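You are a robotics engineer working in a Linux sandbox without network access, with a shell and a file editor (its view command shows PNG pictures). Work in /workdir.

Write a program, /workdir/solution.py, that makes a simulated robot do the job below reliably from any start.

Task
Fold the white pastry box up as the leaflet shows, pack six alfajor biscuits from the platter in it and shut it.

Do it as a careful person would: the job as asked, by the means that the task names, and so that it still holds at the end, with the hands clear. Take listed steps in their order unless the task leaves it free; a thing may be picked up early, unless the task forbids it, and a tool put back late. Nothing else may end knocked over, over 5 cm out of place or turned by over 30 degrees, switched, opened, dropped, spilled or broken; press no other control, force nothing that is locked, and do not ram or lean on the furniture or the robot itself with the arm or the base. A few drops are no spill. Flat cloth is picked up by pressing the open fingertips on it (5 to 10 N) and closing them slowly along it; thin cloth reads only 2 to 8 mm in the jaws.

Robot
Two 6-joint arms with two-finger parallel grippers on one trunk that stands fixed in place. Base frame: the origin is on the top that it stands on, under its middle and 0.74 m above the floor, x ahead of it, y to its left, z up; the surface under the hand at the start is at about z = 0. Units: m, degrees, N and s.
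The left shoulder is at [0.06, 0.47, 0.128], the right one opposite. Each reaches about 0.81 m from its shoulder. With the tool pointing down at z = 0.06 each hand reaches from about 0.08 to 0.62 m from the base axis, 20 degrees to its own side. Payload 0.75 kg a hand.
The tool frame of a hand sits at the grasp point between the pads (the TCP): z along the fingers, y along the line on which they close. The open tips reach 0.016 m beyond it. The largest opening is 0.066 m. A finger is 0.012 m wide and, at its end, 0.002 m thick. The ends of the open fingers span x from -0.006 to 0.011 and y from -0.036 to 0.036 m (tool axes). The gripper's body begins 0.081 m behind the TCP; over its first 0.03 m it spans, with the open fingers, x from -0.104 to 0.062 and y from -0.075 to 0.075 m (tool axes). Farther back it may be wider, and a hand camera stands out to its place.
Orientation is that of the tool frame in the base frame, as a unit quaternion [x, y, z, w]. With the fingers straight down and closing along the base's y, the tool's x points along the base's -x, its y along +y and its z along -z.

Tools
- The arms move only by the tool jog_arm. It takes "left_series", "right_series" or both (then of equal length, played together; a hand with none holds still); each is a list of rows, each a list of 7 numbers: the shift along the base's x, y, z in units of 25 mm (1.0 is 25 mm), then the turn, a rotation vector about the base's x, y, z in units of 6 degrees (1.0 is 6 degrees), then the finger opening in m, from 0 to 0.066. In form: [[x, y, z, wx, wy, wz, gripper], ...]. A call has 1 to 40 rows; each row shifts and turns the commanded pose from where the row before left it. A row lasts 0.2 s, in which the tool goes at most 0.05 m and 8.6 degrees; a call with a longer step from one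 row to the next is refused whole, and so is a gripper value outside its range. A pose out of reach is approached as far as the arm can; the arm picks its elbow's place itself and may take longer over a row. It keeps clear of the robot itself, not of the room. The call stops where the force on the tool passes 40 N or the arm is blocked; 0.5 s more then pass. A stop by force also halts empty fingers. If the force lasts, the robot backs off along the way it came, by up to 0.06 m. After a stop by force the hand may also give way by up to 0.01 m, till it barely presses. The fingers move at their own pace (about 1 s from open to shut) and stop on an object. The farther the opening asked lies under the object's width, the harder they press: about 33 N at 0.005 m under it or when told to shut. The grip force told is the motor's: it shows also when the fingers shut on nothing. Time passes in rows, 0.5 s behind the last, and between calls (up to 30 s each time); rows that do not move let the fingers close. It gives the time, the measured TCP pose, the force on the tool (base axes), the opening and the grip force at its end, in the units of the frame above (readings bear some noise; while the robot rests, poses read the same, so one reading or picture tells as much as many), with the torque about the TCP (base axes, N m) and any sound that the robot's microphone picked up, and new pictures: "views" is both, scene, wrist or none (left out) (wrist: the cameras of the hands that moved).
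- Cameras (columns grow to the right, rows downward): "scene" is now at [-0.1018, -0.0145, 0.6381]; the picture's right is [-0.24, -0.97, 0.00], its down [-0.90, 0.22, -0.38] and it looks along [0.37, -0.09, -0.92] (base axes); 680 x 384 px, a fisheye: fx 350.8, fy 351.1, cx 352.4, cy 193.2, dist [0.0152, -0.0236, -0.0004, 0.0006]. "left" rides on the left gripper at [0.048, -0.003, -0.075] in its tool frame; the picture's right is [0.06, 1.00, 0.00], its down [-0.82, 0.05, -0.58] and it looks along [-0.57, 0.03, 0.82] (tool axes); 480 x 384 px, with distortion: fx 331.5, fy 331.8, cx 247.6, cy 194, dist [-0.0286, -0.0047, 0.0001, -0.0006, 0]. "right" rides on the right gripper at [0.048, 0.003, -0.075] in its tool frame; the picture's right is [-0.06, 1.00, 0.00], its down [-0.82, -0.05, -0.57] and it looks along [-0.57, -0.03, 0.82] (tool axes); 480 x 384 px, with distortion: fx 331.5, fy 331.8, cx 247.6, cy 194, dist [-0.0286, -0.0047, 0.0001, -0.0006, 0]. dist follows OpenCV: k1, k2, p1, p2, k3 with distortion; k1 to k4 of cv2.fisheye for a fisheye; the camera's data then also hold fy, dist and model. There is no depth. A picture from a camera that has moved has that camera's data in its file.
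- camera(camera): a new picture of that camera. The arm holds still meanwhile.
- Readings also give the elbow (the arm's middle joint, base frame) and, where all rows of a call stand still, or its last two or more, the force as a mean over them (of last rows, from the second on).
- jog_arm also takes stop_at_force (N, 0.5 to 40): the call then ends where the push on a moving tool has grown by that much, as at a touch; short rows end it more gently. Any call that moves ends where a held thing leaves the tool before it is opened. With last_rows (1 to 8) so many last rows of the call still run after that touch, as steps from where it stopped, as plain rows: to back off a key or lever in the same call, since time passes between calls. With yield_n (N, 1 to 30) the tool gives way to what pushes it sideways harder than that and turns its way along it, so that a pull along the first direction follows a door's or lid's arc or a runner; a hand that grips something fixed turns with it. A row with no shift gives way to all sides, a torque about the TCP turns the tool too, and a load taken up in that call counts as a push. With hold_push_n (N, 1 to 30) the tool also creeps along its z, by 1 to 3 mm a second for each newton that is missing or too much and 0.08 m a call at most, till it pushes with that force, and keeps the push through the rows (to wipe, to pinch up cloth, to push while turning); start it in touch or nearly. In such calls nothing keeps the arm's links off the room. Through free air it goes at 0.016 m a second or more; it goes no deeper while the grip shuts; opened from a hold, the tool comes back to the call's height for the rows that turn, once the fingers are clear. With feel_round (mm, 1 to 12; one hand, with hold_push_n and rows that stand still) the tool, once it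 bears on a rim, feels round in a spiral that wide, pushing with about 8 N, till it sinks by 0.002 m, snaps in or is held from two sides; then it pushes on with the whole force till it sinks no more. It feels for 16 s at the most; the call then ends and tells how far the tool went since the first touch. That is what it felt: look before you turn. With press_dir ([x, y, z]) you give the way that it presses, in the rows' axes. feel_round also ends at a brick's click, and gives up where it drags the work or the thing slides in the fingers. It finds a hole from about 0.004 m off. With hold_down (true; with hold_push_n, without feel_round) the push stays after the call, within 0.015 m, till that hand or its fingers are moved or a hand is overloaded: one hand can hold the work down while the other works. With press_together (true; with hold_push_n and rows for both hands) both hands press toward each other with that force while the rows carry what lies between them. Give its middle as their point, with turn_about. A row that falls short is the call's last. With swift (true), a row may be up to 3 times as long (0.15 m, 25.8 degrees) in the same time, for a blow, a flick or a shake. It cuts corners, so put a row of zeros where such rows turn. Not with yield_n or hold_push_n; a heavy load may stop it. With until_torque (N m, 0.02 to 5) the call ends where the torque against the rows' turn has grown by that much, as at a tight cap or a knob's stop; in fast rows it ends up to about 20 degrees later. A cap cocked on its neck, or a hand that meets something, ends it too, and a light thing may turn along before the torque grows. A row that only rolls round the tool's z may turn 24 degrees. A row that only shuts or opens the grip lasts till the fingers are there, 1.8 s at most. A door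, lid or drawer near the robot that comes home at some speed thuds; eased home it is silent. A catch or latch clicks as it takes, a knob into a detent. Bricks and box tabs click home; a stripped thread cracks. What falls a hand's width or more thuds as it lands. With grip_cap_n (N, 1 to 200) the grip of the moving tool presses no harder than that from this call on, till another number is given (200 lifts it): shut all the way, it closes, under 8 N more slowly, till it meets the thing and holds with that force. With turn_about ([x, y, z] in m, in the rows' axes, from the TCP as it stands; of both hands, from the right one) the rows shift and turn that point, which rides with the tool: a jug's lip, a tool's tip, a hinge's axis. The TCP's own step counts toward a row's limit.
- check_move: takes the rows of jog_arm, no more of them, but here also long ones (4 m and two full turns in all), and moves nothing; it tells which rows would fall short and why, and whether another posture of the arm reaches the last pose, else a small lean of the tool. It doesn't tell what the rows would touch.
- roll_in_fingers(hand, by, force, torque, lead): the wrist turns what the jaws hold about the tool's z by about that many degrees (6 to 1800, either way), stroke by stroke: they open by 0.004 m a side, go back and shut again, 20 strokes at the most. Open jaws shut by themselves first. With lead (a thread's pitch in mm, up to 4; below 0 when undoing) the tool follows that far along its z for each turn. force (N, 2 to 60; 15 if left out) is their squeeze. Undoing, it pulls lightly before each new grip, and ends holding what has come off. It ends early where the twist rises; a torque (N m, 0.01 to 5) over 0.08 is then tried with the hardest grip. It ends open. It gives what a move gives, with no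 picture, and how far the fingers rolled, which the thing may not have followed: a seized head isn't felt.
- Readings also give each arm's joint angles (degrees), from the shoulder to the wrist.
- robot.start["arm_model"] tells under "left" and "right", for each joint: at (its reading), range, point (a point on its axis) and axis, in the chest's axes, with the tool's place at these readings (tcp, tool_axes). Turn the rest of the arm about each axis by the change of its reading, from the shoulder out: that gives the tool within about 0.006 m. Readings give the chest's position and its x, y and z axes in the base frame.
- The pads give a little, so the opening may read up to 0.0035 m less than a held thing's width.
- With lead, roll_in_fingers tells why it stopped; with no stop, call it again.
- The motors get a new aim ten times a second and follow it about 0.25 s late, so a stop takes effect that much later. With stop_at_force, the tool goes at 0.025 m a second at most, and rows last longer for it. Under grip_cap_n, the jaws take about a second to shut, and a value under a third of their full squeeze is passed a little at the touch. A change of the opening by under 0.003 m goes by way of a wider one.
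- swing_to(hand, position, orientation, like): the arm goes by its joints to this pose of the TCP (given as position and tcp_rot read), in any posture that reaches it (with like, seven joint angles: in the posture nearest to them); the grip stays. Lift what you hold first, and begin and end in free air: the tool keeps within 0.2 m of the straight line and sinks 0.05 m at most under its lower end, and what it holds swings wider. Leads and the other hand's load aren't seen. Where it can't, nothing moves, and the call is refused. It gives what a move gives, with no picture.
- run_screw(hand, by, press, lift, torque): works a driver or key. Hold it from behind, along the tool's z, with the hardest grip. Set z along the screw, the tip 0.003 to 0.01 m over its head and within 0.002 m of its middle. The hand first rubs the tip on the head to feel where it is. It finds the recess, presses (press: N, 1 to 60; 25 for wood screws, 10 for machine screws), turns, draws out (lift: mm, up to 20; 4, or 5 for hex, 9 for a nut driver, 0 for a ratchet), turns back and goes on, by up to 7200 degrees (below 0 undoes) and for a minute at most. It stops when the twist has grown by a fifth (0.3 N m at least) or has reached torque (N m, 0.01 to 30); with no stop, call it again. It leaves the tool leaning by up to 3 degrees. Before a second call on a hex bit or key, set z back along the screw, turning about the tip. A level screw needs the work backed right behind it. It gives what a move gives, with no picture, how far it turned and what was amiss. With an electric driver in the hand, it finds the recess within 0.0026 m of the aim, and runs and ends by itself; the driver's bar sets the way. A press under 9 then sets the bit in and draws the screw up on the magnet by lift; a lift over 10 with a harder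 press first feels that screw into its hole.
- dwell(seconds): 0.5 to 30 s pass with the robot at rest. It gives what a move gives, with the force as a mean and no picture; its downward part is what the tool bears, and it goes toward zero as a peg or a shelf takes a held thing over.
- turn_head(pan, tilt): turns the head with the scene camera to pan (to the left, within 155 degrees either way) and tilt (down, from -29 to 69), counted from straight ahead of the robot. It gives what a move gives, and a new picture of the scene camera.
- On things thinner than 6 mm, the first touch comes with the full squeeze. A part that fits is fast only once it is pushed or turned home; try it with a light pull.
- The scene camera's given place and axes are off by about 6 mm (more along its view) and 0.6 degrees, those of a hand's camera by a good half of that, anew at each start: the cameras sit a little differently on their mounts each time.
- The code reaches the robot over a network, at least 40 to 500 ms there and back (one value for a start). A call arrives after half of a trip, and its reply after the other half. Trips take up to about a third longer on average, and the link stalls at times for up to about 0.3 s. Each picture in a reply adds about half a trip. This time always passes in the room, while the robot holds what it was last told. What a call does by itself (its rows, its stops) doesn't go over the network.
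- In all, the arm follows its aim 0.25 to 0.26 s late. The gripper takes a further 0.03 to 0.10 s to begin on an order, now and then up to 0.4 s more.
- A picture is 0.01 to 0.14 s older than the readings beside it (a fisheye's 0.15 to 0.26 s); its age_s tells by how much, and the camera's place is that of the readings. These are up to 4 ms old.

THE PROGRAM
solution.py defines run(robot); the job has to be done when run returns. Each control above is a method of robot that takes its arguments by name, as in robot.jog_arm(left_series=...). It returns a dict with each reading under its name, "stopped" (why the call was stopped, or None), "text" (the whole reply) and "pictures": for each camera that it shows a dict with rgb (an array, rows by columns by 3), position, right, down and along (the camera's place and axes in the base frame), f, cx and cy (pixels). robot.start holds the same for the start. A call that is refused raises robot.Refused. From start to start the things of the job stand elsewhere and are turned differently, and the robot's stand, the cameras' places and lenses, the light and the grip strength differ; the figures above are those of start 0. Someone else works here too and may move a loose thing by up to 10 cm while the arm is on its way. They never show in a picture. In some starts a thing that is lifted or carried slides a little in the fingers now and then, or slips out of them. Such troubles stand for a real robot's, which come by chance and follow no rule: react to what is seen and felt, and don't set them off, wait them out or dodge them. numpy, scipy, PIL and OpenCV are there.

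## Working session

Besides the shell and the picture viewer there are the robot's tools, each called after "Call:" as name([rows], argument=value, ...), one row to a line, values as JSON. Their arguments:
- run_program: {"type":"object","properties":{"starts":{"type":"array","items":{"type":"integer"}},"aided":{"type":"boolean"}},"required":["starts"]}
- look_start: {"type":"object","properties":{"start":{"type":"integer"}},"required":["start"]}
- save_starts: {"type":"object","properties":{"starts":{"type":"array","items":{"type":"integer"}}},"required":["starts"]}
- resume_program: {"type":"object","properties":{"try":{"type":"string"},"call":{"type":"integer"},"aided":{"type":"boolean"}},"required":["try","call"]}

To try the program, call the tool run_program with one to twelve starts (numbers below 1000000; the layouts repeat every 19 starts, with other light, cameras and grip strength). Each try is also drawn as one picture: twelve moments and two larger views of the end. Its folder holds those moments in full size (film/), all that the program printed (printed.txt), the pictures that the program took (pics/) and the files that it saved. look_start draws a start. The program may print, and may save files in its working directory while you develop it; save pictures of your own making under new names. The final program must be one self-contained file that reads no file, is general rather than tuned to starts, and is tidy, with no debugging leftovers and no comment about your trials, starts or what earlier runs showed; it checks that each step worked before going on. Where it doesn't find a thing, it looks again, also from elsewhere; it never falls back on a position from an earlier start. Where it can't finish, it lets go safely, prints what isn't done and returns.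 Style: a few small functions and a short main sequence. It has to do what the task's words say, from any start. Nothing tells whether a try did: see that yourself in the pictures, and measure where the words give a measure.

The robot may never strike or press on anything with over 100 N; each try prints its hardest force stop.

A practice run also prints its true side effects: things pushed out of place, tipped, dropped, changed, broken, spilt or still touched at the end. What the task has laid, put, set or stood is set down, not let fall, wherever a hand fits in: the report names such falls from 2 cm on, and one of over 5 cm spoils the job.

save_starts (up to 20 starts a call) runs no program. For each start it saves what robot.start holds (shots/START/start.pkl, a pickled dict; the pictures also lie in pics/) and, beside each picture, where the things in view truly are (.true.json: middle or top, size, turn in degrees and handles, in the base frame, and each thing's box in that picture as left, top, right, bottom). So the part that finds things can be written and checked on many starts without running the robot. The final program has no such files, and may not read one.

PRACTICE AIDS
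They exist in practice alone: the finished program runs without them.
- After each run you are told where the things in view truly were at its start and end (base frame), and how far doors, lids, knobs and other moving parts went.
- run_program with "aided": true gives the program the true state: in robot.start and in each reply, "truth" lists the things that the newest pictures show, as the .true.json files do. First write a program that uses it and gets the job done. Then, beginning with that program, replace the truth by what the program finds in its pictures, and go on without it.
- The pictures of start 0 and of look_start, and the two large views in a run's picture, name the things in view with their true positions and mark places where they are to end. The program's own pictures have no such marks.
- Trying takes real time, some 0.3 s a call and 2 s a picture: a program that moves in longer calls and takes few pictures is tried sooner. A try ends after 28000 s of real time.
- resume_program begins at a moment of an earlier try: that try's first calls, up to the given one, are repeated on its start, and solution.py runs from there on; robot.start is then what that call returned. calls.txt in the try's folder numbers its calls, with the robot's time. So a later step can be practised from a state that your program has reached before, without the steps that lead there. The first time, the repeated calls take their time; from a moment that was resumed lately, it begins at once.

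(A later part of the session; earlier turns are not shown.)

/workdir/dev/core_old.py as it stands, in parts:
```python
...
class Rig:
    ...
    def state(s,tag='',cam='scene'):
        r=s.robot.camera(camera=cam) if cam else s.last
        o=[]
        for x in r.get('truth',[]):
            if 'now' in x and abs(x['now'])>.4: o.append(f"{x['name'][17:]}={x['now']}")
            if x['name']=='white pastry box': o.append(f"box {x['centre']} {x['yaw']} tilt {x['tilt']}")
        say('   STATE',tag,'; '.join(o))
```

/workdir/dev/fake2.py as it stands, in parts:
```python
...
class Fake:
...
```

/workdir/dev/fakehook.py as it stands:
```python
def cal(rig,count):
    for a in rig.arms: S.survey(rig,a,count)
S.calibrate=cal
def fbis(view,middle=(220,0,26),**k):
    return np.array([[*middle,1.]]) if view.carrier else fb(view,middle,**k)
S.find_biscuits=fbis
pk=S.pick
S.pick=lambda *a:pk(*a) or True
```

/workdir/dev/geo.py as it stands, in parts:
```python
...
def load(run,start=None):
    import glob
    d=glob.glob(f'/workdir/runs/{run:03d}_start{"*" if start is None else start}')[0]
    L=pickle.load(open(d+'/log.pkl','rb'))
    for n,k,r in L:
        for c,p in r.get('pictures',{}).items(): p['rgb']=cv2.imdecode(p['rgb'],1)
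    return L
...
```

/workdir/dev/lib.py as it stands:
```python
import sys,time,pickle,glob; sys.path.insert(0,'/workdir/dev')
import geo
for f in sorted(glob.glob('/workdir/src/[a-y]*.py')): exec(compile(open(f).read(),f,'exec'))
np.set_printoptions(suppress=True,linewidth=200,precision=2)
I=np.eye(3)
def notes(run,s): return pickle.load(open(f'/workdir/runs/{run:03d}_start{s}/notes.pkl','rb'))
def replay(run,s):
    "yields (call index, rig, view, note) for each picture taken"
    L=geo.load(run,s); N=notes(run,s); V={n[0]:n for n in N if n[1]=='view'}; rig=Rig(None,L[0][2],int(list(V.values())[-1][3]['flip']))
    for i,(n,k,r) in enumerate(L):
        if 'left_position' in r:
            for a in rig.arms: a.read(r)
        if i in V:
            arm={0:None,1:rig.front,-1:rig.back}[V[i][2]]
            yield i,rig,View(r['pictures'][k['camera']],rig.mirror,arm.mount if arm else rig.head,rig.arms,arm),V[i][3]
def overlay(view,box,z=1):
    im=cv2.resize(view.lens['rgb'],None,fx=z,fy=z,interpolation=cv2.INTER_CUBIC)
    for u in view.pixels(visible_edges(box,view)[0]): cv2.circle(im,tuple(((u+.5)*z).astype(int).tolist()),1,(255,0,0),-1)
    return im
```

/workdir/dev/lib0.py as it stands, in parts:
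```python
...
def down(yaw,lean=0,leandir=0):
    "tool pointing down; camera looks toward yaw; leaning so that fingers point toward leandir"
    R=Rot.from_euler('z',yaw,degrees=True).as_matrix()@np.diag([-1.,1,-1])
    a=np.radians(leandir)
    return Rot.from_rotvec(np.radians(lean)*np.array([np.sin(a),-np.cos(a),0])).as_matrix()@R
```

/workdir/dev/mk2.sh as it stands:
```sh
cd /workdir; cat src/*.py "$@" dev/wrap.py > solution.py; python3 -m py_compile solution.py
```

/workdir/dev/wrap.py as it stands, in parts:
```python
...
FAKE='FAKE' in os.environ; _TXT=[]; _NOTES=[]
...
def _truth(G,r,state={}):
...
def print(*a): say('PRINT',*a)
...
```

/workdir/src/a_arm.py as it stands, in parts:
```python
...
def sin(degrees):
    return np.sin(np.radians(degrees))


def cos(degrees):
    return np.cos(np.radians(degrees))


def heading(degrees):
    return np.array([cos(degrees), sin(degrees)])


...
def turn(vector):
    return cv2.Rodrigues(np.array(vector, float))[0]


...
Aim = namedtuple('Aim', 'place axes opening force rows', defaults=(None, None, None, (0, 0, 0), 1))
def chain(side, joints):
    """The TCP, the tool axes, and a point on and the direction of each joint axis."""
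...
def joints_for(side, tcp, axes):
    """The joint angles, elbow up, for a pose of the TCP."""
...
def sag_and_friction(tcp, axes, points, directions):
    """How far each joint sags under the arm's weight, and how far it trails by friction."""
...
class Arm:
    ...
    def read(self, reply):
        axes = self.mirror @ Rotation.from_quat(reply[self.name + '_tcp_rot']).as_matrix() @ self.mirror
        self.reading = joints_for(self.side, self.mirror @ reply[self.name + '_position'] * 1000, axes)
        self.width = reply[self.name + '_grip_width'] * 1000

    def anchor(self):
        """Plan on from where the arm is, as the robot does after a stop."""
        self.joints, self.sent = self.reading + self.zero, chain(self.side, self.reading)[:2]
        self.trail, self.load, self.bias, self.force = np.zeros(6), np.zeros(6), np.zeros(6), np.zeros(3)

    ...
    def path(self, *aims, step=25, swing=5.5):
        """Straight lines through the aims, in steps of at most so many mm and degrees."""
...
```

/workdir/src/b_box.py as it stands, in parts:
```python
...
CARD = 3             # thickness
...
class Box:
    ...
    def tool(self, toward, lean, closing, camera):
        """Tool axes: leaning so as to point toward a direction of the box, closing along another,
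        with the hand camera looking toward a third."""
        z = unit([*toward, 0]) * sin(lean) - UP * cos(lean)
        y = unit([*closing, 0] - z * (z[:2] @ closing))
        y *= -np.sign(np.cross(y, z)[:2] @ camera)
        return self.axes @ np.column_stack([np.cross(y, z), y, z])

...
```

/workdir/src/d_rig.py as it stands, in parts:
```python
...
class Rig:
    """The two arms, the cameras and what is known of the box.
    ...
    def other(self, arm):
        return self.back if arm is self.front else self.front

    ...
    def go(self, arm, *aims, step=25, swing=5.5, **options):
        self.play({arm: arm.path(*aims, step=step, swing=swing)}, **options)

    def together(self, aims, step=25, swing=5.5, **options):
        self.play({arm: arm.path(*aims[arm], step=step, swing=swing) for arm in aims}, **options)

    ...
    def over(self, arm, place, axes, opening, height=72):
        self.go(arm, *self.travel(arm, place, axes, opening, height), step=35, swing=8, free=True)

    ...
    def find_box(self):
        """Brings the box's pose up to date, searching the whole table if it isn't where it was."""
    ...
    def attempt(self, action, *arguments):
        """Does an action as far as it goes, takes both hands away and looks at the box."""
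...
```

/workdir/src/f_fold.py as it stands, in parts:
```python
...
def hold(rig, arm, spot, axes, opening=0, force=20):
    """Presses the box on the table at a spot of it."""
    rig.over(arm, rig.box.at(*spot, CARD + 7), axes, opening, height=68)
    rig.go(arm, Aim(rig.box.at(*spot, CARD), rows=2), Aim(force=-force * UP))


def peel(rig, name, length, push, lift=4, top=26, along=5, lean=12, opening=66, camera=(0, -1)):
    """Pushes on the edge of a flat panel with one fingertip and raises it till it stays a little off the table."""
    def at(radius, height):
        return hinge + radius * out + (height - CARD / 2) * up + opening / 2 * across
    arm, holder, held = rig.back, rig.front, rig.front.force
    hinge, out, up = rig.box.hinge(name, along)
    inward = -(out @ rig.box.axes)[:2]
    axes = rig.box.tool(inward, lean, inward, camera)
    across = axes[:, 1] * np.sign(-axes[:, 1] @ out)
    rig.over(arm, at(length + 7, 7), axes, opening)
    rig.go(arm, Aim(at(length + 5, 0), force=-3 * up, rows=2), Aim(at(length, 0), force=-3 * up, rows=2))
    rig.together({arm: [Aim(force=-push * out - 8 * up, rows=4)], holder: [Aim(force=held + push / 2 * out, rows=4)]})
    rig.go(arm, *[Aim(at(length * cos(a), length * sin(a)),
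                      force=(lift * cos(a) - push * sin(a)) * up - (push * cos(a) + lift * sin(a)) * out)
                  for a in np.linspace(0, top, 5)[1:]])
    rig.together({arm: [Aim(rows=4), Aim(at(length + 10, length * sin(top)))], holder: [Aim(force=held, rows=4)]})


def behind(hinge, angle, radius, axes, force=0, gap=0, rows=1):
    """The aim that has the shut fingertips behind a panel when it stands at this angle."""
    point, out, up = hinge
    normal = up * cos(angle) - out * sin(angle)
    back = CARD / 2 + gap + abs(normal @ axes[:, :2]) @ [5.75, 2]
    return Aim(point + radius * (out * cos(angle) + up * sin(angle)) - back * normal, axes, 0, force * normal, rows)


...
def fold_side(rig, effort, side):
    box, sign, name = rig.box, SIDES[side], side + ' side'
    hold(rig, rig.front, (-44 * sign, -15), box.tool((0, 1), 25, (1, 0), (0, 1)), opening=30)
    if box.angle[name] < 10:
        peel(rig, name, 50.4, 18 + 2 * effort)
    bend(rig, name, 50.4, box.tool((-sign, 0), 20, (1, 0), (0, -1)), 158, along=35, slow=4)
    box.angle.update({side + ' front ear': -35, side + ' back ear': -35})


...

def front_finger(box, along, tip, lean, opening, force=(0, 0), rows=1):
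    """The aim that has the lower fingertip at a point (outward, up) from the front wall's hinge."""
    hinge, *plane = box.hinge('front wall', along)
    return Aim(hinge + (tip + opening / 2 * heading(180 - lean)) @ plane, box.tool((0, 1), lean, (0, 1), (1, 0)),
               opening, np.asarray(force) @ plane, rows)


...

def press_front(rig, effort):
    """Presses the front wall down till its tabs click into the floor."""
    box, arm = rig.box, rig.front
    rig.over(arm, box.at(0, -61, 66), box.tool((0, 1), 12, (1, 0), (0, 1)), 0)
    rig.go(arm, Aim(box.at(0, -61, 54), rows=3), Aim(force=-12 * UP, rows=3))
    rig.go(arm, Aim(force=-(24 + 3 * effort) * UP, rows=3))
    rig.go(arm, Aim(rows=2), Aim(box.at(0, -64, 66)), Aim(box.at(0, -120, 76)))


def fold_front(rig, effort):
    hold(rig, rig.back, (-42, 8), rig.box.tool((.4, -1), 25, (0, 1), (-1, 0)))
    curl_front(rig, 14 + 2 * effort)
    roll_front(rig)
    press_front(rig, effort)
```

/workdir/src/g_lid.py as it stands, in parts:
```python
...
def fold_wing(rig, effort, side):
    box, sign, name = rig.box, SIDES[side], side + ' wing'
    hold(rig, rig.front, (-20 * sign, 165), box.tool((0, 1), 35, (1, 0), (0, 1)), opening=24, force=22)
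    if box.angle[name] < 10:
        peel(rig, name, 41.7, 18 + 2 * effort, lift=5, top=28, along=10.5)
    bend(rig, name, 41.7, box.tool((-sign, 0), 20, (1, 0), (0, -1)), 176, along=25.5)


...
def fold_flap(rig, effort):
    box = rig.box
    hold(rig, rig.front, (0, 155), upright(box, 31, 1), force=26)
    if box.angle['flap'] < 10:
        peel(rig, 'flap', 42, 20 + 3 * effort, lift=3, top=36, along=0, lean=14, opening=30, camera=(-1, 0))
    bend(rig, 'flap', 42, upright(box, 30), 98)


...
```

```bash
cd /workdir; sed -n '/## fold_ear far back 0/,/## square/p' runs/044_start14/log.txt | grep -v 'park\|lift'| cut -c1-170; sed -n '/## fold_front/,/## fold_wing far/p' runs/044_start14/log.txt | cut -c1-170
```

```text
## fold_ear far back 0
100 t240 fold_ear>hold>over F(174 -102 10) e(-1.3 0.5 -0.5) f(0 -3 4) g0   | 
101 t242 fold_ear>hold F(174 -102 3) e(-2.0 -0.9 3.4) f(2 -7 18) g0   |  B(226 -146 182)
102 t246 fold_ear>over K(359 -203 26) e(-0.3 0.9 -0.7) f(2 0 3) g0   | 
103 t248 fold_ear K(279 -232 21) e(8.8 -5.6 1.4) f(15 -3 0) g0   | FBE=47 BW=-6 FS=98 T=2 FW=2 NS=83
104 t250 fold_ear K(299 -156 20) e(1.5 -0.5 -0.1) f(-5 -6 1) g0   | FBE=171 BW=0 FS=82 T=0 FW=1 NS=82
105 t252 fold_ear K(271 -219 23) e(-0.4 0.6 -0.6) f(5 8 -2) g0   | FBE=91
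108    box (225 -142 182) moved (-0.2 -0.7 0.1) err (-0.3 3.7 0.1) share 0.74
##  end  FS=82 FFE=-33 FBE=87 NS=82 NFE=-26 NBE=-26
## fold_ear near back 0
109 t263 fold_ear>hold>over F(274 -100 10) e(0.4 -0.1 -1.6) f(1 1 3) g0   | 
110 t264 fold_ear>hold F(274 -100 3) e(-1.4 -0.7 2.3) f(5 -9 18) g0   | 
111 t270 fold_ear>over K(94 -211 24) e(-1.6 -1.1 0.5) f(-1 1 4) g0   | 
112 t272 fold_ear K(175 -236 23) e(-0.7 -0.9 -0.3) f(-9 -8 3) g0   | NS=92 NBE=60
113 t274 fold_ear K(151 -161 21) e(-0.6 -0.3 -1.2) f(-2 -8 2) g0   | NS=80 NBE=169
114 t276 fold_ear K(182 -222 25) e(0.1 1.1 -0.5) f(3 8 -2) g0   | NBE=91
117    box (225 -141 182) moved (0.2 0.3 0.2) err (-0.3 4.1 0.1) share 0.73
##  end  FS=82 FFE=-33 FBE=87 NS=80 NFE=-26 NBE=86
## fold_ear far front 0
118 t287 fold_ear>hold>over K(176 -165 10) e(-0.8 -0.4 -0.9) f(0 0 4) g0   | 
119 t288 fold_ear>hold K(176 -165 3) e(-0.2 0.8 2.2) f(0 2 28) g0   | 
120 t293 fold_ear>over F(355 -71 26) e(0.3 0.3 -0.8) f(2 -2 4) g0   | 
121 t295 fold_ear F(273 -47 21) e(-0.6 -0.7 -0.5) f(8 -11 -1) g0   | FS=86 FFE=60
122 t297 fold_ear F(298 -122 20) e(2.6 1.8 -1.1) f(-9 16 0) g0   | FS=74 FFE=166
123 t299 fold_ear F(266 -61 23) e(0.8 -1.1 -1.0) f(5 -14 -2) g0   | FS=73 FFE=85
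126    box (225 -141 182) moved (0.3 0.7 -0.1) err (-0.6 4.0 0.2) share 0.61
##  end  FS=73 FFE=84 FBE=87 NS=80 NFE=-26 NBE=86
## fold_ear near front 0
127 t310 fold_ear>hold>over K(276 -161 10) e(0.2 -1.6 -0.2) f(2 1 4) g0   | 
128 t311 fold_ear>hold K(276 -161 3) e(-0.3 -0.1 2.4) f(2 0 28) g0   | 
129 t316 fold_ear>over F(90 -79 24) e(0.1 0.3 0.1) f(0 -2 4) g0   | 
130 t319 fold_ear F(170 -49 23) e(1.5 0.6 -0.2) f(-2 10 1) g0   | NFE=57
131 t321 fold_ear F(151 -126 21) e(-1.8 0.8 -1.5) f(-1 15 -0) g0   | NFE=170 NS=75
132 t322 fold_ear F(178 -63 25) e(0.8 0.4 -1.4) f(4 -13 -2) g0   | NFE=87
135    box (226 -140 182) moved (0.5 0.9 0.0) err (-0.1 3.9 -0.1) share 0.56
##  end  FS=73 FFE=84 FBE=87 NS=75 NFE=86 NBE=86
## square_sides 0
## fold_front 0
143 t353 fold_front>hold>over K(270 -147 10) e(-1.1 -0.1 0.1) f(2 1 4) g0   | 
144 t354 fold_front>hold K(270 -147 3) e(-0.8 0.5 2.8) f(2 -2 33) g0   | NS=82
145 t358 ld_front>curl_front>over F(238 4 14) e(-0.2 -0.1 1.2) f(2 -3 4) g66   | 
146 t360 fold_front>curl_front F(239 -3 7) e(0.3 -0.1 1.0) f(-4 20 12) g66   | 
147 t363 fold_front>curl_front F(240 -40 63) e(-0.1 2.6 -9.4) f(-4 15 -1) g66   | WT=34 IW=18 FW=13
148 t365 fold_front>curl_front F(238 7 20) e(0.0 0.5 -0.6) f(1 -1 4) g66   | WT=13 IW=5 FW=-0
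149 t368 fold_front>curl_front F(241 -76 84) e(1.9 0.5 0.4) f(-4 14 -1) g37   | FS=84 FFE=86 WT=23 IW=10 FW=68
150 t369 fold_front>curl_front F(238 3 93) e(0.3 -1.0 -0.4) f(4 -10 -1) g37   | FFE=84 WT=14 IW=6 FW=31
151 t371 fold_front>roll_front F(208 36 34) e(0.4 -0.4 -0.0) f(0 -2 4) g0   | 
152 t373 fold_front>roll_front F(211 -71 88) e(-0.2 0.5 -1.3) f(-3 13 -1) g0   | FS=83 FFE=87 WT=20 IW=8 FW=77 NFE=87
153 t375 fold_front>roll_front F(210 -47 77) e(-0.1 -2.3 0.0) f(4 -12 -0) g52   | FFE=88 IW=9 FW=79 NFE=88
154 t377 fold_front>roll_front F(211 -90 46) e(-1.1 0.9 -4.9) f(0 -3 8) g56   | FS=87 FFE=96 WT=76 IW=19 FW=90 NFE=96
155 t378 fold_front>roll_front F(211 -95 38) e(-1.6 3.0 -11.4) f(-2 11 3) g49   | FS=90 FFE=91 WT=98 IW=22 FW=89 NFE=91 NS=90
156 t379 fold_front>roll_front F(211 -94 30) e(-2.3 4.8 -15.9) f(-3 11 2) g44   | FFE=90 IW=44 NFE=90
157 t380 fold_front>roll_front F(211 -91 23) e(-2.8 4.1 -16.4) f(-3 13 3) g38   | WT=97 IW=56
158 t381 fold_front>roll_front F(211 -87 18) e(-2.7 1.1 -11.7) f(-2 11 2) g30   | IW=62
159 t382 fold_front>roll_front F(211 -83 14) e(-2.2 -1.5 -6.6) f(-2 11 1) g21   | WT=84 IW=81
161 t385 fold_front>roll_front F(211 -78 12) e(-0.9 -1.7 -7.8) f(2 -9 1) g10  click, click | WT=81 IW=98 FW=90 NS=89
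162 t387 fold_front>roll_front F(211 -78 12) e(-1.0 -1.2 -7.8) f(-1 3 -0) g8   | WT=82 IW=99
163 t388 fold_front>roll_front F(211 -78 12) e(1.7 -2.3 -3.3) f(-1 2 -6) g31   | IW=97
164 t393 d_front>press_front>over F(226 -79 66) e(2.7 -3.5 4.8) f(1 -9 3) g0   | 
165 t395 fold_front>press_front F(226 -79 54) e(0.1 -0.0 1.4) f(2 -10 19) g0   | 
166 t396 fold_front>press_front F(226 -79 54) e(0.0 0.1 1.4) f(0 -3 26) g0   | FW=89
167 t398 fold_front>press_front F(224 -20 76) e(-0.1 -2.5 3.2) f(4 -14 0) g0   | FW=90
168 t400 lift F(224 -20 76) e(-0.1 -1.8 3.0) f(4 -13 -0) g0 K(270 -147 72) e(0.9 3.2 3.9) f(1 0 -5) g0   | 
169 t404 park F(280 280 150) e(0.4 0.3 3.1) f(6 -6 1) g40 K(280 -370 150) e(0.4 0.6 1.3) f(6 4 -1) g40   | 
170    box (228 -140 182) moved (0.7 0.4 0.1) err (-0.5 3.0 0.1) share 0.56
##  end click, click FW=90 WT=82 IW=97 FS=90 FFE=90 FBE=87 NS=89 NFE=90 NBE=86
171 t409 bring_box>drag F(228 -134 13) e(-0.6 0.5 -1.0) f(2 -4 4) g0 K(233 -300 13) e(-0.6 -0.3 2.1) f(0 0 4) g0   | 
172 t410 bring_box>drag F(228 -134 3) e(-0.4 -0.6 1.5) f(5 -14 18) g0 K(233 -300 3) e(-0.7 -0.0 0.7) f(-4 -2 18) g0   |  B(229 -144 182)
173 t414 bring_box>drag F(185 -16 3) e(-1.6 2.8 1.7) f(2 -14 9) g0 K(184 -182 3) e(1.3 -0.1 1.7) f(11 6 7) g0   | L=1 BW=-1 B(190 -30 179)
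174 t416 bring_box>lift F(185 -16 72) e(-1.1 0.4 -0.8) f(0 1 -7) g0 K(184 -182 72) e(1.1 -0.4 -1.9) f(0 2 -6) g0   | L=0 BW=-0
175 t420 bring_box>park F(280 280 150) e(1.2 -0.9 3.1) f(5 -6 -0) g40 K(280 -370 150) e(0.8 0.8 1.9) f(-5 -2 -4) g40   | NWg=1
176    box (189 -26 180) moved (3.9 -3.6 -0.2) err (-0.3 3.7 0.1) share 0.72
## fold_wing far 0
```

```bash
cd /workdir; for s in 12 4 5 17 13 14; do echo == $s; grep -E 'peel|hold ' runs/044_start$s/log.txt | grep -v 'over\|fold_ear' | sed 's/fold_//; s/ g[0-9]*//g; s/ t[0-9]* / /' | cut -c1-135; done
```

```text
== 12
71 side>hold F(143 -125 3) e(0.6 0.3 2.8) f(2 -3 22)   | 
73 side>peel K(294 -146 7) e(2.8 -0.3 0.2) f(10 8 -1)   | 
74 side>peel K(294 -146 7) e(0.9 -0.7 -0.1) f(20 5 14) F(143 -125 3) e(0.9 0.3 3.0) f(-10 11 20)   | 
75 side>peel K(289 -146 29) e(0.8 -2.5 -1.1) f(19 4 -2)   | FS=25
76 side>peel K(304 -146 29) e(0.2 0.7 -0.1) f(-6 -8 -0) F(143 -125 3) e(0.6 0.1 2.8) f(2 -3 24)   | FS=7
92 side>hold F(261 -125 3) e(0.3 -0.8 3.8) f(0 1 21)   | 
94 side>peel K(110 -146 7) e(-6.3 -0.2 1.5) f(-9 -3 21)   | 
95 side>peel K(110 -146 7) e(-3.6 -0.9 1.3) f(-19 2 23) F(261 -125 3) e(0.3 -0.7 3.6) f(10 -4 24)   | 
96 side>peel K(115 -146 29) e(12.6 -3.3 -1.8) f(0 1 -7)   | 
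97 side>peel K(100 -146 29) e(-0.5 3.4 1.7) f(0 8 -4) F(261 -125 3) e(-0.2 -0.5 3.8) f(0 0 22)   | 
113 side>hold F(265 -126 3) e(1.1 -1.5 3.5) f(7 -16 25)   | 
115 side>peel K(114 -147 7) e(-6.2 -1.5 1.3) f(-9 -9 16)   | 
116 side>peel K(114 -147 7) e(-2.3 -1.8 1.5) f(-19 -2 23) F(265 -126 3) e(0.8 -1.2 3.4) f(14 -11 23)   | 
117 side>peel K(119 -147 29) e(1.4 -2.5 -3.1) f(-14 -2 -6)   | NS=21
118 side>peel K(104 -147 29) e(0.5 0.8 0.1) f(1 8 -2) F(265 -126 3) e(0.4 -0.7 3.9) f(-4 9 15)   | NS=4
== 4
77 side>hold F(144 -118 3) e(-0.9 -1.8 2.9) f(3 -14 26)   | 
79 side>peel K(295 -138 7) e(4.3 -1.6 1.4) f(7 4 1)   | 
80 side>peel K(295 -138 7) e(0.9 -0.1 1.4) f(13 1 16) F(144 -118 3) e(0.0 -1.5 2.9) f(-9 4 23)   | 
81 side>peel K(290 -138 29) e(0.6 -1.6 -0.7) f(17 4 -3)   | FS=24
82 side>peel K(305 -138 29) e(2.3 0.7 1.0) f(-8 -8 -0) F(144 -118 3) e(-0.0 -2.1 3.0) f(1 -5 24)   | FS=6
104 side>hold F(262 -125 3) e(1.6 -1.0 2.9) f(3 -9 21)   | 
106 side>peel K(111 -147 7) e(-6.5 -0.1 2.0) f(-7 -5 17)   | 
107 side>peel K(111 -147 7) e(-3.2 -0.7 1.8) f(-16 0 17) F(262 -125 3) e(1.3 -1.0 2.9) f(9 -2 23)   | 
108 side>peel K(116 -147 29) e(4.6 -2.6 -0.4) f(-1 -2 -6)   | NS=4
109 side>peel K(101 -147 29) e(1.7 0.6 3.4) f(1 9 -2) F(262 -125 3) e(1.1 -0.4 2.9) f(-6 15 17)   | 
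== 5
71 side>hold F(141 -120 3) e(-2.5 -1.3 5.1) f(1 -6 27)   |  B(181 -139 177)
73 side>peel K(291 -148 7) e(4.0 -1.4 1.0) f(10 6 1)   | 
74 side>peel K(291 -148 7) e(2.2 -1.2 0.9) f(19 0 15) F(141 -120 3) e(0.2 -1.9 4.9) f(-10 12 19)   |  B(184 -139 177)
75 side>peel K(286 -147 29) e(2.0 -2.8 0.1) f(17 0 -2)   | FS=25
76 side>peel K(301 -148 29) e(-0.4 -0.1 0.5) f(-7 -6 -2) F(141 -120 3) e(-0.0 -1.7 5.2) f(1 -9 25)   | FS=7
92 side>hold F(268 -126 3) e(-0.8 -0.3 3.3) f(0 -1 19)   | 
94 side>peel K(116 -145 7) e(-6.4 -0.5 0.7) f(-7 -3 17)   | 
95 side>peel K(116 -145 7) e(-4.6 -0.6 0.6) f(-19 -1 19) F(268 -126 3) e(-0.9 0.1 3.5) f(14 -13 27)   | 
96 side>peel K(122 -145 29) e(-0.7 -1.2 -2.6) f(-15 -1 -6)   | NS=22
97 side>peel K(106 -145 29) e(0.4 1.9 1.4) f(1 7 -4) F(268 -126 3) e(-0.7 -0.1 3.2) f(-3 8 18)   | NS=5
== 17
77 side>hold F(143 -115 3) e(-2.1 1.4 3.1) f(1 -5 26)   | 
79 side>peel K(294 -135 7) e(4.0 -0.8 3.5) f(12 8 3)   | 
80 side>peel K(294 -135 7) e(3.5 -1.4 3.4) f(21 2 17) F(143 -115 3) e(1.0 1.1 3.1) f(-9 14 20)   |  B(189 -132 180)
81 side>peel K(289 -135 29) e(3.4 -2.3 -1.8) f(22 4 -2)   | FS=20
82 side>peel K(304 -135 29) e(-1.6 1.3 -1.2) f(-8 -8 -0) F(143 -115 3) e(0.5 0.4 3.1) f(1 -4 27)   | FS=4
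98 side>hold F(266 -125 3) e(-0.7 -2.1 3.3) f(5 -14 23)   |  B(222 -142 181)
100 side>peel K(115 -147 7) e(-5.5 0.7 1.3) f(-7 -6 16)   | 
101 side>peel K(115 -147 7) e(-5.4 0.7 1.2) f(-21 4 24) F(266 -125 3) e(-0.9 -2.0 3.3) f(10 -3 22)   | 
102 side>peel K(120 -147 29) e(1.4 -0.6 -1.5) f(-14 2 -6)   | NS=23
103 side>peel K(105 -147 29) e(1.5 -0.6 0.4) f(1 10 -4) F(266 -125 3) e(-0.5 -1.4 3.2) f(0 -4 22)   | NS=6
== 13
79 side>hold F(141 -131 3) e(-0.0 0.5 2.6) f(1 -6 26)   | 
81 side>peel K(293 -146 7) e(3.8 -0.1 0.0) f(10 9 -0)   | 
82 side>peel K(293 -146 7) e(0.5 0.0 -0.1) f(19 6 13) F(141 -131 3) e(0.0 0.2 2.7) f(-10 11 19)   | 
83 side>peel K(288 -146 29) e(0.8 -2.9 -2.1) f(21 8 -1)   | FS=23
84 side>peel K(303 -146 29) e(-0.1 -1.8 -0.1) f(-7 -9 -1) F(141 -131 3) e(-0.5 -0.2 2.7) f(2 -12 26)   | FS=6
100 side>hold F(264 -126 3) e(-0.2 2.1 3.2) f(6 -10 27)   | 
102 side>peel K(113 -149 7) e(-4.5 -0.8 1.1) f(-7 -6 12)   | 
103 side>peel K(113 -149 7) e(-3.7 -1.3 1.0) f(-19 1 21) F(264 -126 3) e(-0.4 2.3 3.1) f(9 2 24)   | 
104 side>peel K(118 -149 29) e(0.6 -3.1 -2.6) f(-15 -3 -5)   | NS=22
105 side>peel K(103 -149 29) e(0.2 0.5 0.3) f(0 10 -4) F(264 -126 3) e(-0.3 2.0 3.3) f(-5 12 20)   | NS=5
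184 front>hold K(269 -147 3) e(-1.2 0.5 0.8) f(4 0 27)   | 
== 14
65 side>hold F(143 -127 3) e(-1.2 -1.5 3.8) f(2 -15 27)   | 
67 side>peel K(295 -146 7) e(5.3 0.1 2.6) f(10 8 1)   | 
68 side>peel K(295 -146 7) e(3.6 -0.6 2.6) f(21 6 17) F(143 -127 3) e(-0.5 -1.1 3.9) f(-10 4 18)   | 
69 side>peel K(289 -146 29) e(1.4 -2.6 -2.3) f(22 8 -2)   | FS=20
70 side>peel K(305 -146 29) e(0.6 -0.2 0.4) f(-6 -7 -1) F(143 -127 3) e(-0.9 -1.1 4.0) f(-1 0 21)   | FS=4
86 side>hold F(263 -125 3) e(-1.0 -1.9 3.0) f(7 -18 24)   |  B(220 -147 181)
88 side>peel K(112 -148 7) e(-6.0 -0.4 2.0) f(-8 -5 24)   | 
89 side>peel K(112 -148 7) e(-6.0 -0.5 1.8) f(-22 -1 26) F(263 -125 3) e(-1.7 -1.4 2.8) f(12 -10 25)   | 
90 side>peel K(117 -147 29) e(-0.8 -1.8 -3.0) f(-16 0 -5)   | FS=83 NS=20
91 side>peel K(102 -148 29) e(0.5 -0.3 -0.6) f(0 9 -4) F(263 -125 3) e(-1.4 -1.1 2.8) f(0 -6 22)   | NS=4
144 front>hold K(270 -147 3) e(-0.8 0.5 2.8) f(2 -2 33)   | NS=82
178 wing>hold F(168 -191 3) e(-0.9 0.2 4.7) f(1 -3 25)   | 
180 wing>peel K(282 -216 7) e(4.2 0.2 2.1) f(11 5 2)   | 
181 wing>peel K(282 -216 7) e(1.2 -0.2 1.9) f(17 1 16) F(168 -191 3) e(-0.8 0.2 4.4) f(-9 4 23)   | 
182 wing>peel K(277 -216 27) e(-0.2 -0.8 -0.3) f(20 7 -2)   | FWg=24
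183 wing>peel K(292 -216 27) e(-0.4 0.2 -0.5) f(-6 -6 0) F(168 -191 3) e(-1.2 0.1 4.7) f(1 -3 24)   | FWg=7
193 wing>hold F(207 -191 3) e(-1.1 -0.4 4.2) f(2 -9 24)   | 
195 wing>peel K(92 -215 7) e(-5.2 -0.5 1.5) f(-11 -3 21)   | 
196 wing>peel K(92 -215 7) e(-5.0 -0.7 1.2) f(-22 -1 23) F(207 -191 3) e(-1.2 -0.3 4.4) f(8 0 24)   | 
197 wing>peel K(97 -215 27) e(-0.7 -2.0 -1.2) f(-14 -1 -6)   | NWg=25
198 wing>peel K(82 -215 27) e(1.0 0.7 0.6) f(1 -6 1) F(207 -191 3) e(-1.0 -0.3 4.2) f(-5 15 20)   | NWg=7
214 flap>hold F(254 -186 3) e(-1.1 -1.1 1.5) f(2 -4 24)   |  B(238 -38 186)
216 flap>peel K(266 -297 4) e(-2.0 -5.6 1.0) f(-16 -20 25)   | 
217 flap>peel K(264 -299 6) e(0.0 0.0 0.0) f(0 3 4) F(253 -187 5) e(0.0 0.0 0.0) f(-4 11 -0) stopped in row 4 (right hand): the force o
222 flap>hold F(255 -188 3) e(-2.6 0.5 1.4) f(2 -10 26)   | 
224 flap>peel K(267 -299 4) e(0.1 -5.7 1.1) f(-13 -16 18)   | 
225 flap>peel K(267 -299 4) e(-0.3 0.4 1.2) f(-6 -22 13) F(255 -188 3) e(-2.3 0.4 1.6) f(1 6 17)   | 
226 flap>peel K(266 -291 29) e(-0.1 -2.5 -2.2) f(3 -15 -4)   | F=31
227 flap>peel K(268 -309 29) e(-0.9 -0.6 0.4) f(7 5 -3) F(255 -188 3) e(-2.6 0.4 1.4) f(-1 -2 28)   | F=10
```

```bash
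cd /workdir; cat > dev/st.py <<'E'
"python3 dev/st.py RUN START CALL -> dev/state.py (rig state for resume_program)"
import sys; sys.path.insert(0,'/workdir/dev')
from lib import *
run,s,call=map(int,sys.argv[1:4]); L=geo.load(run,s); N=[n for n in notes(run,s) if n[1]=='view']
n=[n for n in N if n[0]>call][0][3]; after=[x for x in N if x[0]>call][1:2]
pose=lambda r,a:(np.array(r[a+'_position'])*1000,Rotation.from_quat(r[a+'_tcp_rot']).as_matrix())
cmd={a:pose(L[0][2],a) for a in('left','right')}
for nm,k,r in L[:call+1]:
    if nm!='jog_arm': continue
    for a in cmd:
        p,R=cmd[a]
        for w in k[a+'_series']: p=p+25*np.array(w[:3]); R=turn(np.radians(w[3:6])*6)@R
        cmd[a]=pose(r,a) if r['stopped'] or any('reach' in key for key in r) else (p,R)
T={}
for x in N:
    if x[0]<=call+1: T=x[3]['truth']
S=dict(flip=n['flip'],pose=n['pose'].tolist(),angle={k:float(v) for k,v in (after[0][3] if after else n)['angle'].items()},head=n['head'].tolist(),zero=[z.tolist() for z in n['zero']],mount=[z.tolist() for z in n['mount']],cmd={a:(p.tolist(),R.tolist()) for a,(p,R) in cmd.items()},truth={k:v for k,v in T.items() if k!='pose'})
S['angle']={k:float(T.get(k,v)) if abs(v)>0 else 0. for k,v in n['angle'].items()}
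open('/workdir/dev/state.py','w').write('''

STATE=%r
def restored(robot):
    S=STATE; rig=Rig(robot,robot.start,S['flip']); rig.box.pose[:]=S['pose']; rig.box.angle.update(S['angle']); rig.head[:]=S['head']
    for a,z,m in zip(rig.arms,S['zero'],S['mount']):
        a.zero[:]=z; a.mount[:]=m; a.anchor(); p,R=map(np.array,S['cmd'][a.name]); a.sent=rig.mirror@p,rig.mirror@R@rig.mirror
        sag,fr=sag_and_friction(*chain(a.side,a.joints)); a.trail=np.clip(a.reading-sag-joints_for(a.side,*a.sent),-fr,fr)
    _truth.__defaults__[0].update(S['truth']); rig.find_box(); return rig
'''%S)
print(L[call][0],{k:round(v) for k,v in S['angle'].items() if v},[ (cmd[a][0]-pose(L[call][2],a)[0]).round(1) for a in cmd])
E
python3 dev/st.py 44 13 181; grep -n "^181\|^182\|^180" runs/044_start13/calls.txt | cut -c1-100
cat > dev/y1.py <<'E'


def curl_front(rig, push):
    def finger(tip, lean=12, opening=66, **options):
        return front_finger(rig.box, -15, np.array(tip), lean, opening, **options)
    def curled(wall, bend, push, lift, rows=1):
        end = wall + 2 * bend
        tip = 50 * heading(wall) + 6.9 * heading(wall + bend) + 46.1 * heading(end)
        way = np.degrees(np.arctan2(*tip[::-1]))
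        return finger(tip - [0, CARD / 2], force=lift * heading(way + 90) - push * heading(way), rows=rows)
    arm = rig.front
    rig.over(arm, *finger((110, 5.5))[:3])
    rig.go(arm, *[finger((r, -1.5), force=(0, -3), rows=2) for r in (108, 103)])
    rig.go(arm, curled(0, 0, push, -8, rows=4))
    rig.go(arm, curled(0, 0, push, 2, rows=3))
    for w,b,p in ((2,2,push),(5,4,push),(8,6,12),(11,8,10),(14,10,8),(18,12,7),(22,13,6),(27,13,6),(32,13,6),(38,13,6)):
        rig.go(arm, curled(w,b,p,4))
    rig.go(arm, finger((85, 75), rows=3), finger((114, 40), 20), finger((110, 4.5), 25, rows=3))
    rig.go(arm, finger((90, 5.5), 25, rows=3))
    for a, r, opening in ((8, 82, 66), (14, 78, 66), (22, 76, 66), (32, 76, 60), (44, 76, 52), (56, 76, 44), (68, 76, 36), (80, 76, 36)):
        rig.go(arm,finger(r * heading(a), 25, opening, force=3 * heading(a + 90)))
    rig.go(arm, *[finger(r * heading(a), 25, 36) for a, r in ((65, 78), (50, 84), (42, 100), (42, 125))])
    rig.box.angle.update({'front wall': 30, 'wall top': 15, 'inner wall': 15})
def run(robot):
    rig=restored(robot); rig.attempt(fold_front,0)
E
bash dev/mk2.sh dev/state.py dev/y1.py
```

```text
jog_arm {'far side': 85, 'far front ear': 86, 'far back ear': 85, 'far wing': 0, 'near side': 82, 'near front ear': 85, 'near back ear': 86, 'near wing': 0} [array([-1.2,  3.3,  0.1]), array([ 0.1, -4.8, -6.7])]
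180:180 461.8 s jog_arm
181:181 467.1 s jog_arm
182:182 467.2 s camera
```

Call:
resume_program(try="044_start13", call=181, aided=true)

```text
start 13: the program ran to its end; ended at 502 s after 23 calls; force stops 2, the hardest at 48 N; side effects: none; picture: runs/045_start13/film.png
truly, at the start (base frame, m): white pastry box middle [0.158, 0.119, 0.002], turned -115.0 degrees; alfajor biscuit middle [0.219, -0.205, 0.017], turned 58.0 degrees; white pastry box inside top [0.16, 0.119, 0.003], turned -115.0 degrees; alfajor biscuit middle [0.235, -0.132, 0.017], turned 8.0 degrees; alfajor biscuit middle [0.161, -0.117, 0.017], turned -92.0 degrees; alfajor biscuit middle [0.146, -0.189, 0.017], turned -42.0 degrees; alfajor biscuit middle [0.072, -0.173, 0.017], turned -142.0 degrees; alfajor biscuit middle [0.088, -0.101, 0.017], turned 168.0 degrees; white pastry box lid middle [0.32, 0.043, 0.002], turned to -0.0 degrees (shut 90.0, open 0.0); white pastry box right lid wing middle [0.279, -0.051, 0.002], turned to 0.0 degrees (shut 90.0, open 0.0); white pastry box back wall middle [0.241, 0.08, 0.002], turned to -0.0 degrees (shut 90.0, open 0.0); white pastry box lid flap middle [0.394, 0.009, 0.002], turned to 0.0 degrees (shut 90.0, open 0.0); white pastry box right back ear middle [0.193, -0.023, 0.002], turned to 0.0 degrees (shut 90.0, open 0.0); white pastry box left lid wing middle [0.366, 0.136, 0.002], turned to 0.0 degrees (shut 90.0, open 0.0); white pastry box left back ear middle [0.289, 0.184, 0.002], turned to 0.0 degrees (shut 90.0, open 0.0); white pastry box right side middle [0.11, 0.016, 0.002], turned to -0.0 degrees (shut 90.0, open 0.0)
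truly, at the end (base frame, m): white pastry box middle [0.233, 0.143, 0.002], turned 0.0 degrees; alfajor biscuit middle [0.219, -0.205, 0.017], turned 58.0 degrees; white pastry box inside top [0.233, 0.144, 0.003], turned 0.0 degrees; alfajor biscuit middle [0.235, -0.132, 0.017], turned 8.0 degrees; alfajor biscuit middle [0.161, -0.117, 0.017], turned -92.0 degrees; alfajor biscuit middle [0.146, -0.189, 0.017], turned -42.0 degrees; alfajor biscuit middle [0.072, -0.173, 0.017], turned -142.0 degrees; alfajor biscuit middle [0.088, -0.101, 0.017], turned 168.0 degrees; white pastry box right lid wing middle [0.336, 0.324, 0.002], turned to 0.5 degrees (shut 90.0, open 0.0); white pastry box lid middle [0.233, 0.321, 0.002], turned to 0.0 degrees (shut 90.0, open 0.0); white pastry box lid flap middle [0.233, 0.403, 0.002], turned to 0.5 degrees (shut 90.0, open 0.0); white pastry box right back ear middle [0.296, 0.208, 0.029], turned to 85.1 degrees (shut 90.0, open 0.0); white pastry box back wall middle [0.233, 0.234, 0.002], turned to -0.0 degrees (shut 90.0, open 0.0); white pastry box left lid wing middle [0.13, 0.324, 0.002], turned to 0.4 degrees (shut 90.0, open 0.0); white pastry box left back ear middle [0.168, 0.208, 0.03], turned to 86.1 degrees (shut 90.0, open 0.0); platter middle [0.153, -0.153, 0.006], turned -102.0 degrees
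truly, parts that move: white pastry box lid turns from 90 (shut) to 0 (open) degrees: -0 at the start, -0 to 5.5 on the way, 0 at the end; white pastry box right lid wing turns from 90 (shut) to 0 (open) degrees: 0 at the start, 0 to 0.5 on the way, 0.5 at the end; white pastry box back wall turns from 90 (shut) to 0 (open) degrees: -0 at the start, -7.6 to 0.2 on the way, -0 at the end; white pastry box lid flap turns from 90 (shut) to 0 (open) degrees: 0 at the start, 0 to 0.6 on the way, 0.5 at the end; white pastry box right back ear turns from 90 (shut) to 0 (open) degrees: 0 at the start, -57.6 to 167.7 on the way, 85.1 at the end; white pastry box left lid wing turns from 90 (shut) to 0 (open) degrees: 0 at the start, 0 to 0.4 on the way, 0.4 at the end; white pastry box left back ear turns from 90 (shut) to 0 (open) degrees: 0 at the start, -41.3 to 169.2 on the way, 86.1 at the end; white pastry box right side turns from 90 (shut) to 0 (open) degrees: -0 at the start, -0.1 to 155.5 on the way, 84.6 at the end
```

```bash
cd /workdir; cat > dev/last.sh <<'E'
d=$(ls -d /workdir/runs/* | tail -1); echo $d; sed 's/fold_//g; s/ t[0-9]* / /; s/  */ /g; s/(the readings.*one//' $d/log.txt | cut -c1-${1:-150}
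E
bash dev/last.sh
```

```text
/workdir/runs/045_start13
 seen | B(231 -139 180)
1 box (227 -138 179) moved (0.9 -0.8 -0.1) err (-4.0 0.3 -1.0) share 0.66
2 front>hold>over K(269 -147 10) e(-0.8 2.5 5.8) f(2 2 5) g0 | 
3 front>hold K(269 -147 3) e(-1.3 0.9 0.8) f(2 1 25) g0 | 
4 ld_front>curl_front>over F(245 6 14) e(-2.8 -4.1 13.3) f(1 -2 4) g66 | 
5 front>curl_front F(244 -1 7) e(-0.7 4.5 1.5) f(-6 14 13) g66 | 
6 front>curl_front F(244 -1 7) e(-0.1 0.5 1.6) f(-3 19 19) g66 | 
7 front>curl_front F(244 -1 7) e(-0.2 0.0 1.9) f(-4 22 -5) g66 | 
8 front>curl_front F(244 -2 14) e(-0.1 -0.1 -1.2) f(-1 17 -6) g66 | FW=2
9 front>curl_front F(244 -3 23) e(-0.1 -0.4 1.2) f(-3 17 -5) g66 | FW=3 WT=6 IW=5
10 front>curl_front F(244 -5 31) e(-0.3 -1.8 3.6) f(-4 14 -3) g66 | WT=12 IW=11
11 front>curl_front F(244 -8 40) e(-2.2 -6.6 5.7) f(0 -1 -5) g66 | FW=1 WT=-0 IW=-0
12 front>curl_front F(244 -11 48) e(-0.6 -7.5 6.6) f(-2 6 -4) g66 | 
13 front>curl_front F(244 -17 57) e(-1.8 -5.6 2.6) f(-5 11 -1) g66 | 
14 front>curl_front F(244 -21 64) e(-0.6 -4.4 1.3) f(-4 11 -1) g66 | 
15 front>curl_front F(244 -27 71) e(-1.0 -3.8 -0.3) f(-5 11 -2) g66 | 
16 front>curl_front F(244 -33 77) e(-2.1 -4.0 -0.7) f(-5 12 -3) g66 | 
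17 front>curl_front F(244 -40 84) e(-1.5 -3.5 -2.2) f(-4 12 -2) g66 | 
18 front>curl_front F(245 8 20) e(1.5 0.6 -1.9) f(1 -2 4) g66 | 
19 front>curl_front F(244 -12 21) e(2.5 11.7 -5.5) f(-10 31 8) g66 | FW=0
20 front>curl_front F(249 -3 15) e(0.0 0.0 0.0) f(1 0 3) g66 stopped in row 1 (right hand): the force on the tool passed its limit at 40 N  | FW=1 WT=
PRINT front: stopped in row 1 (right hand): the force on the tool passed its limit at 40 N 
21 lift F(249 -3 72) e(0.8 -2.4 8.5) f(0 0 -6) g66 K(270 -149 72) e(3.3 2.6 1.8) f(0 0 -6) g0 | 
22 park F(280 280 150) e(-1.3 -1.6 6.3) f(5 -6 0) g40 K(280 -370 150) e(-1.5 1.5 2.8) f(0 0 -6) g40 | 
23 box (229 -142 179) moved (1.6 -4.0 0.2) err (-4.4 0.2 -0.8) share 0.55
```

```bash
cd /workdir; python3 - <<'E'
s=open('src/f_fold.py').read()
a=s.index('def peel('); b=s.index('def behind(')
s=s[:a]+'''def peel(rig, arm, name, length, along, inward, push, top=26, lean=12, opening=66, camera=(0, -1)):
    """Pushes on an edge of a flat panel with one fingertip and raises it till it stays a little off the table."""
    def at(angle, gap=0, push=0, lift=0, rows=1):
        fold = turn(np.radians(angle) * np.cross(out, up))
        return Aim(hinge + fold @ (length * out - gap * way) - CARD / 2 * up + opening / 2 * across, axes, opening,
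                   fold @ (push * way + lift * up), rows)
    holder = rig.other(arm)
    hinge, out, up = rig.box.hinge(name, along)
    way, axes, held = rig.box.axes @ [*inward, 0], rig.box.tool(inward, lean, inward, camera), holder.force
    across = axes[:, 1] * np.sign(axes[:, 1] @ way)
    rig.over(arm, at(0, gap=9).place + 7 * up, axes, opening)
    rig.go(arm, at(0, gap=7, lift=-3, rows=2), at(0, gap=2, lift=-3, rows=2))
    rig.together({arm: [at(0, push=push, lift=-6, rows=4)], holder: [Aim(force=held - push / 2 * way, rows=4)]})
    rig.go(arm, at(0, push=push, lift=2, rows=3), *[at(a, push=push, lift=3) for a in np.linspace(0, top, top // 4)[1:]])
    rig.together({arm: [Aim(rows=4), at(top, gap=10)], holder: [Aim(force=held, rows=4)]})
    rig.box.angle[name] = .547 * top - 6


'''+s[b:]
s=s.replace("peel(rig, name, 50.4, 18 + 2 * effort)","peel(rig, rig.back, name, 50.4, 5, (-sign, 0), 17 + 2 * effort)")
a=s.index('def front_finger('); b=s.index('def press_front(')
s=s[:a]+'''def lift_front(rig, effort):
    """Raises the front strip by its side edge, which leaves its upper two creases unbroken."""
    hold(rig, rig.back, (30, 10), rig.box.tool((0, -1), 25, (0, 1), (-1, 0)))
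    peel(rig, rig.front, 'front wall', 90, -84.3, (1, 0), 15 + 2 * effort, top=44)


def front_finger(box, tip, lean, opening, force=(0, 0), rows=1):
    """The aim that has the lower fingertip at a point (outward, up) from the front wall's hinge."""
    hinge, *plane = box.hinge('front wall', 15)
    return Aim(hinge + (tip + opening / 2 * heading(180 - lean)) @ plane, box.tool((0, 1), lean, (0, 1), (1, 0)),
               opening, np.asarray(force) @ plane, rows)


def raise_front(rig):
    """Swings the front strip upright by its end, then slides the shut fingers down to the front wall."""
    def at(wall, margin, gap=0, rows=1):
        return front_finger(rig.box, 103 * heading(wall) - margin * heading(82) + [2 + gap, 0], 25, 0, rows=rows)
    arm, wall = rig.front, rig.box.angle['front wall']
    margin = min(24, 103 * sin(wall) - 4)
    rig.over(arm, *at(wall, margin, gap=14)[:3])
    rig.go(arm, at(wall, margin, gap=1, rows=2), *[at(a, margin) for a in np.linspace(wall, 78, 9)[1:]])
    rig.go(arm, at(80, 70), front_finger(rig.box, np.array([CARD / 2, 30]), 25, 0, (-3, 0)), step=15)


def roll_front(rig):
    """One finger keeps the front wall up while the other rolls the inner wall over the ears and down."""
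    def at(over, opening, lean, force, radius, rows=1):
        normal, closing = heading(180 + over), heading(180 - lean)
        tip = (50 * heading(90) + 6.9 * heading(90 + over * max(.5, 1 - over / 240)) + radius * heading(90 + over)
               - normal * (CARD / 2 + 2 * max(0, normal @ closing)))
        opening = (CARD / 2 - tip[0]) / cos(lean) if opening is None else opening
        push = force * normal if over <= 90 else (-2, force * normal[1] - 2)
        return front_finger(rig.box, tip - opening * closing, lean, opening, push, rows)
    arm, (_, out, up) = rig.front, rig.box.hinge('front wall')
    rig.go(arm, at(0, 52, 25, 3, 16, rows=5))
    for over in range(10, 91, 10): rig.go(arm, at(over, 56, 25, 7, np.interp(over, [40, 90], [18, 36])))
    for over, lean, force in ((105, 22, 10), (120, 18, 14), (135, 14, 17), (150, 10, 20), (165, 6, 24), (180, 3, 0)):
        rig.go(arm, at(over, None, lean, force, 39, rows=2))
    rig.go(arm, Aim(opening=3, force=-2 * out - 2 * up, rows=3))
    rig.go(arm, Aim(opening=30, rows=4))
    rig.box.angle.update({'front wall': 90, 'wall top': 80, 'inner wall': 99})


'''+s[b:]
s=s.replace("    curl_front(rig, 14 + 2 * effort)\n","    raise_front(rig)\n")
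open('src/f_fold.py','w').write(s)
s=open('src/g_lid.py').read()
s=s.replace("peel(rig, name, 41.7, 18 + 2 * effort, lift=5, top=28, along=10.5)","peel(rig, rig.back, name, 41.7, 10.5, (-sign, 0), 17 + 2 * effort, top=28)")
s=s.replace("peel(rig, 'flap', 42, 20 + 3 * effort, lift=3, top=36, along=0, lean=14, opening=30, camera=(-1, 0))","peel(rig, rig.back, 'flap', 42, 0, (0, -1), 14 + 2 * effort, top=36, lean=14, opening=30, camera=(-1, 0))")
open('src/g_lid.py','w').write(s)
E
cat > dev/y1.py <<'E'


def run(robot):
    rig=restored(robot); rig.attempt(lift_front,0)
    if not FAKE: rig.box.angle['front wall']=_truth(rig,_W.log[-1][2])[0]['front wall']
    rig.attempt(fold_front,0)
E
cat > dev/fake3.py <<'E'
"dry run of a resume experiment: python3 dev/fake3.py RUN START CALL"
import sys; a=sys.argv[1:]; sys.argv[1:]=[]; sys.path.insert(0,'/workdir/dev'); import geo
exec(open('/workdir/dev/fake2.py').read()); calls[0]=9
L=geo.load(int(a[0]),int(a[1])); r=dict(L[int(a[2])][2]); r['pictures']={**L[0][2]['pictures']}; r.pop('truth',None)
f=Fake(r); f.cmd={n:tuple(map(np.array,S.STATE['cmd'][n])) for n in f.cmd}; S.run(f); L=S._TXT
for i,l in enumerate(L):
    if '!!' in l or 'Error' in l or 'PRINT' in l: print(l,'  <<',L[i+1].split('e(')[0][:60] if i+1<len(L) else '')
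E
bash dev/mk2.sh dev/state.py dev/y1.py; python3 dev/fake3.py 44 13 181 | cut -c1-150
```

```text
   !! hands 19@1/2   << 28 t524 fold_front>roll_front F(212 -90 30) 
   !! hands 16@1/2   << 29 t525 fold_front>roll_front F(212 -88 23) 
   !! hands 16@1/2   << 30 t526 fold_front>roll_front F(212 -84 18) 
   !! hands 15@1/2   << 31 t527 fold_front>roll_front F(212 -79 14) 
   !! hands 14@1/2   << 32 t528 fold_front>roll_front F(212 -74 12) 
   !! hands 14@0/3   << 33 t529 fold_front>roll_front F(212 -74 12) 
   !! hands 14@0/4   << 34 t531 fold_front>roll_front F(212 -74 12) 
   !! hands 14@0/21   << 35 t536 d_front>press_front>over F(227 -76 66) 
   !! hands 19@2/6   << 36 t538 fold_front>press_front F(227 -76 54) 
   !! hands 19@0/3   << 37 t539 fold_front>press_front F(227 -76 54) 
   !! hands 19@0/7   << 38 t541 fold_front>press_front F(228 -18 76) 
   !! hands 15@5/6   << 39 t543 lift F(228 -18 76) 
```

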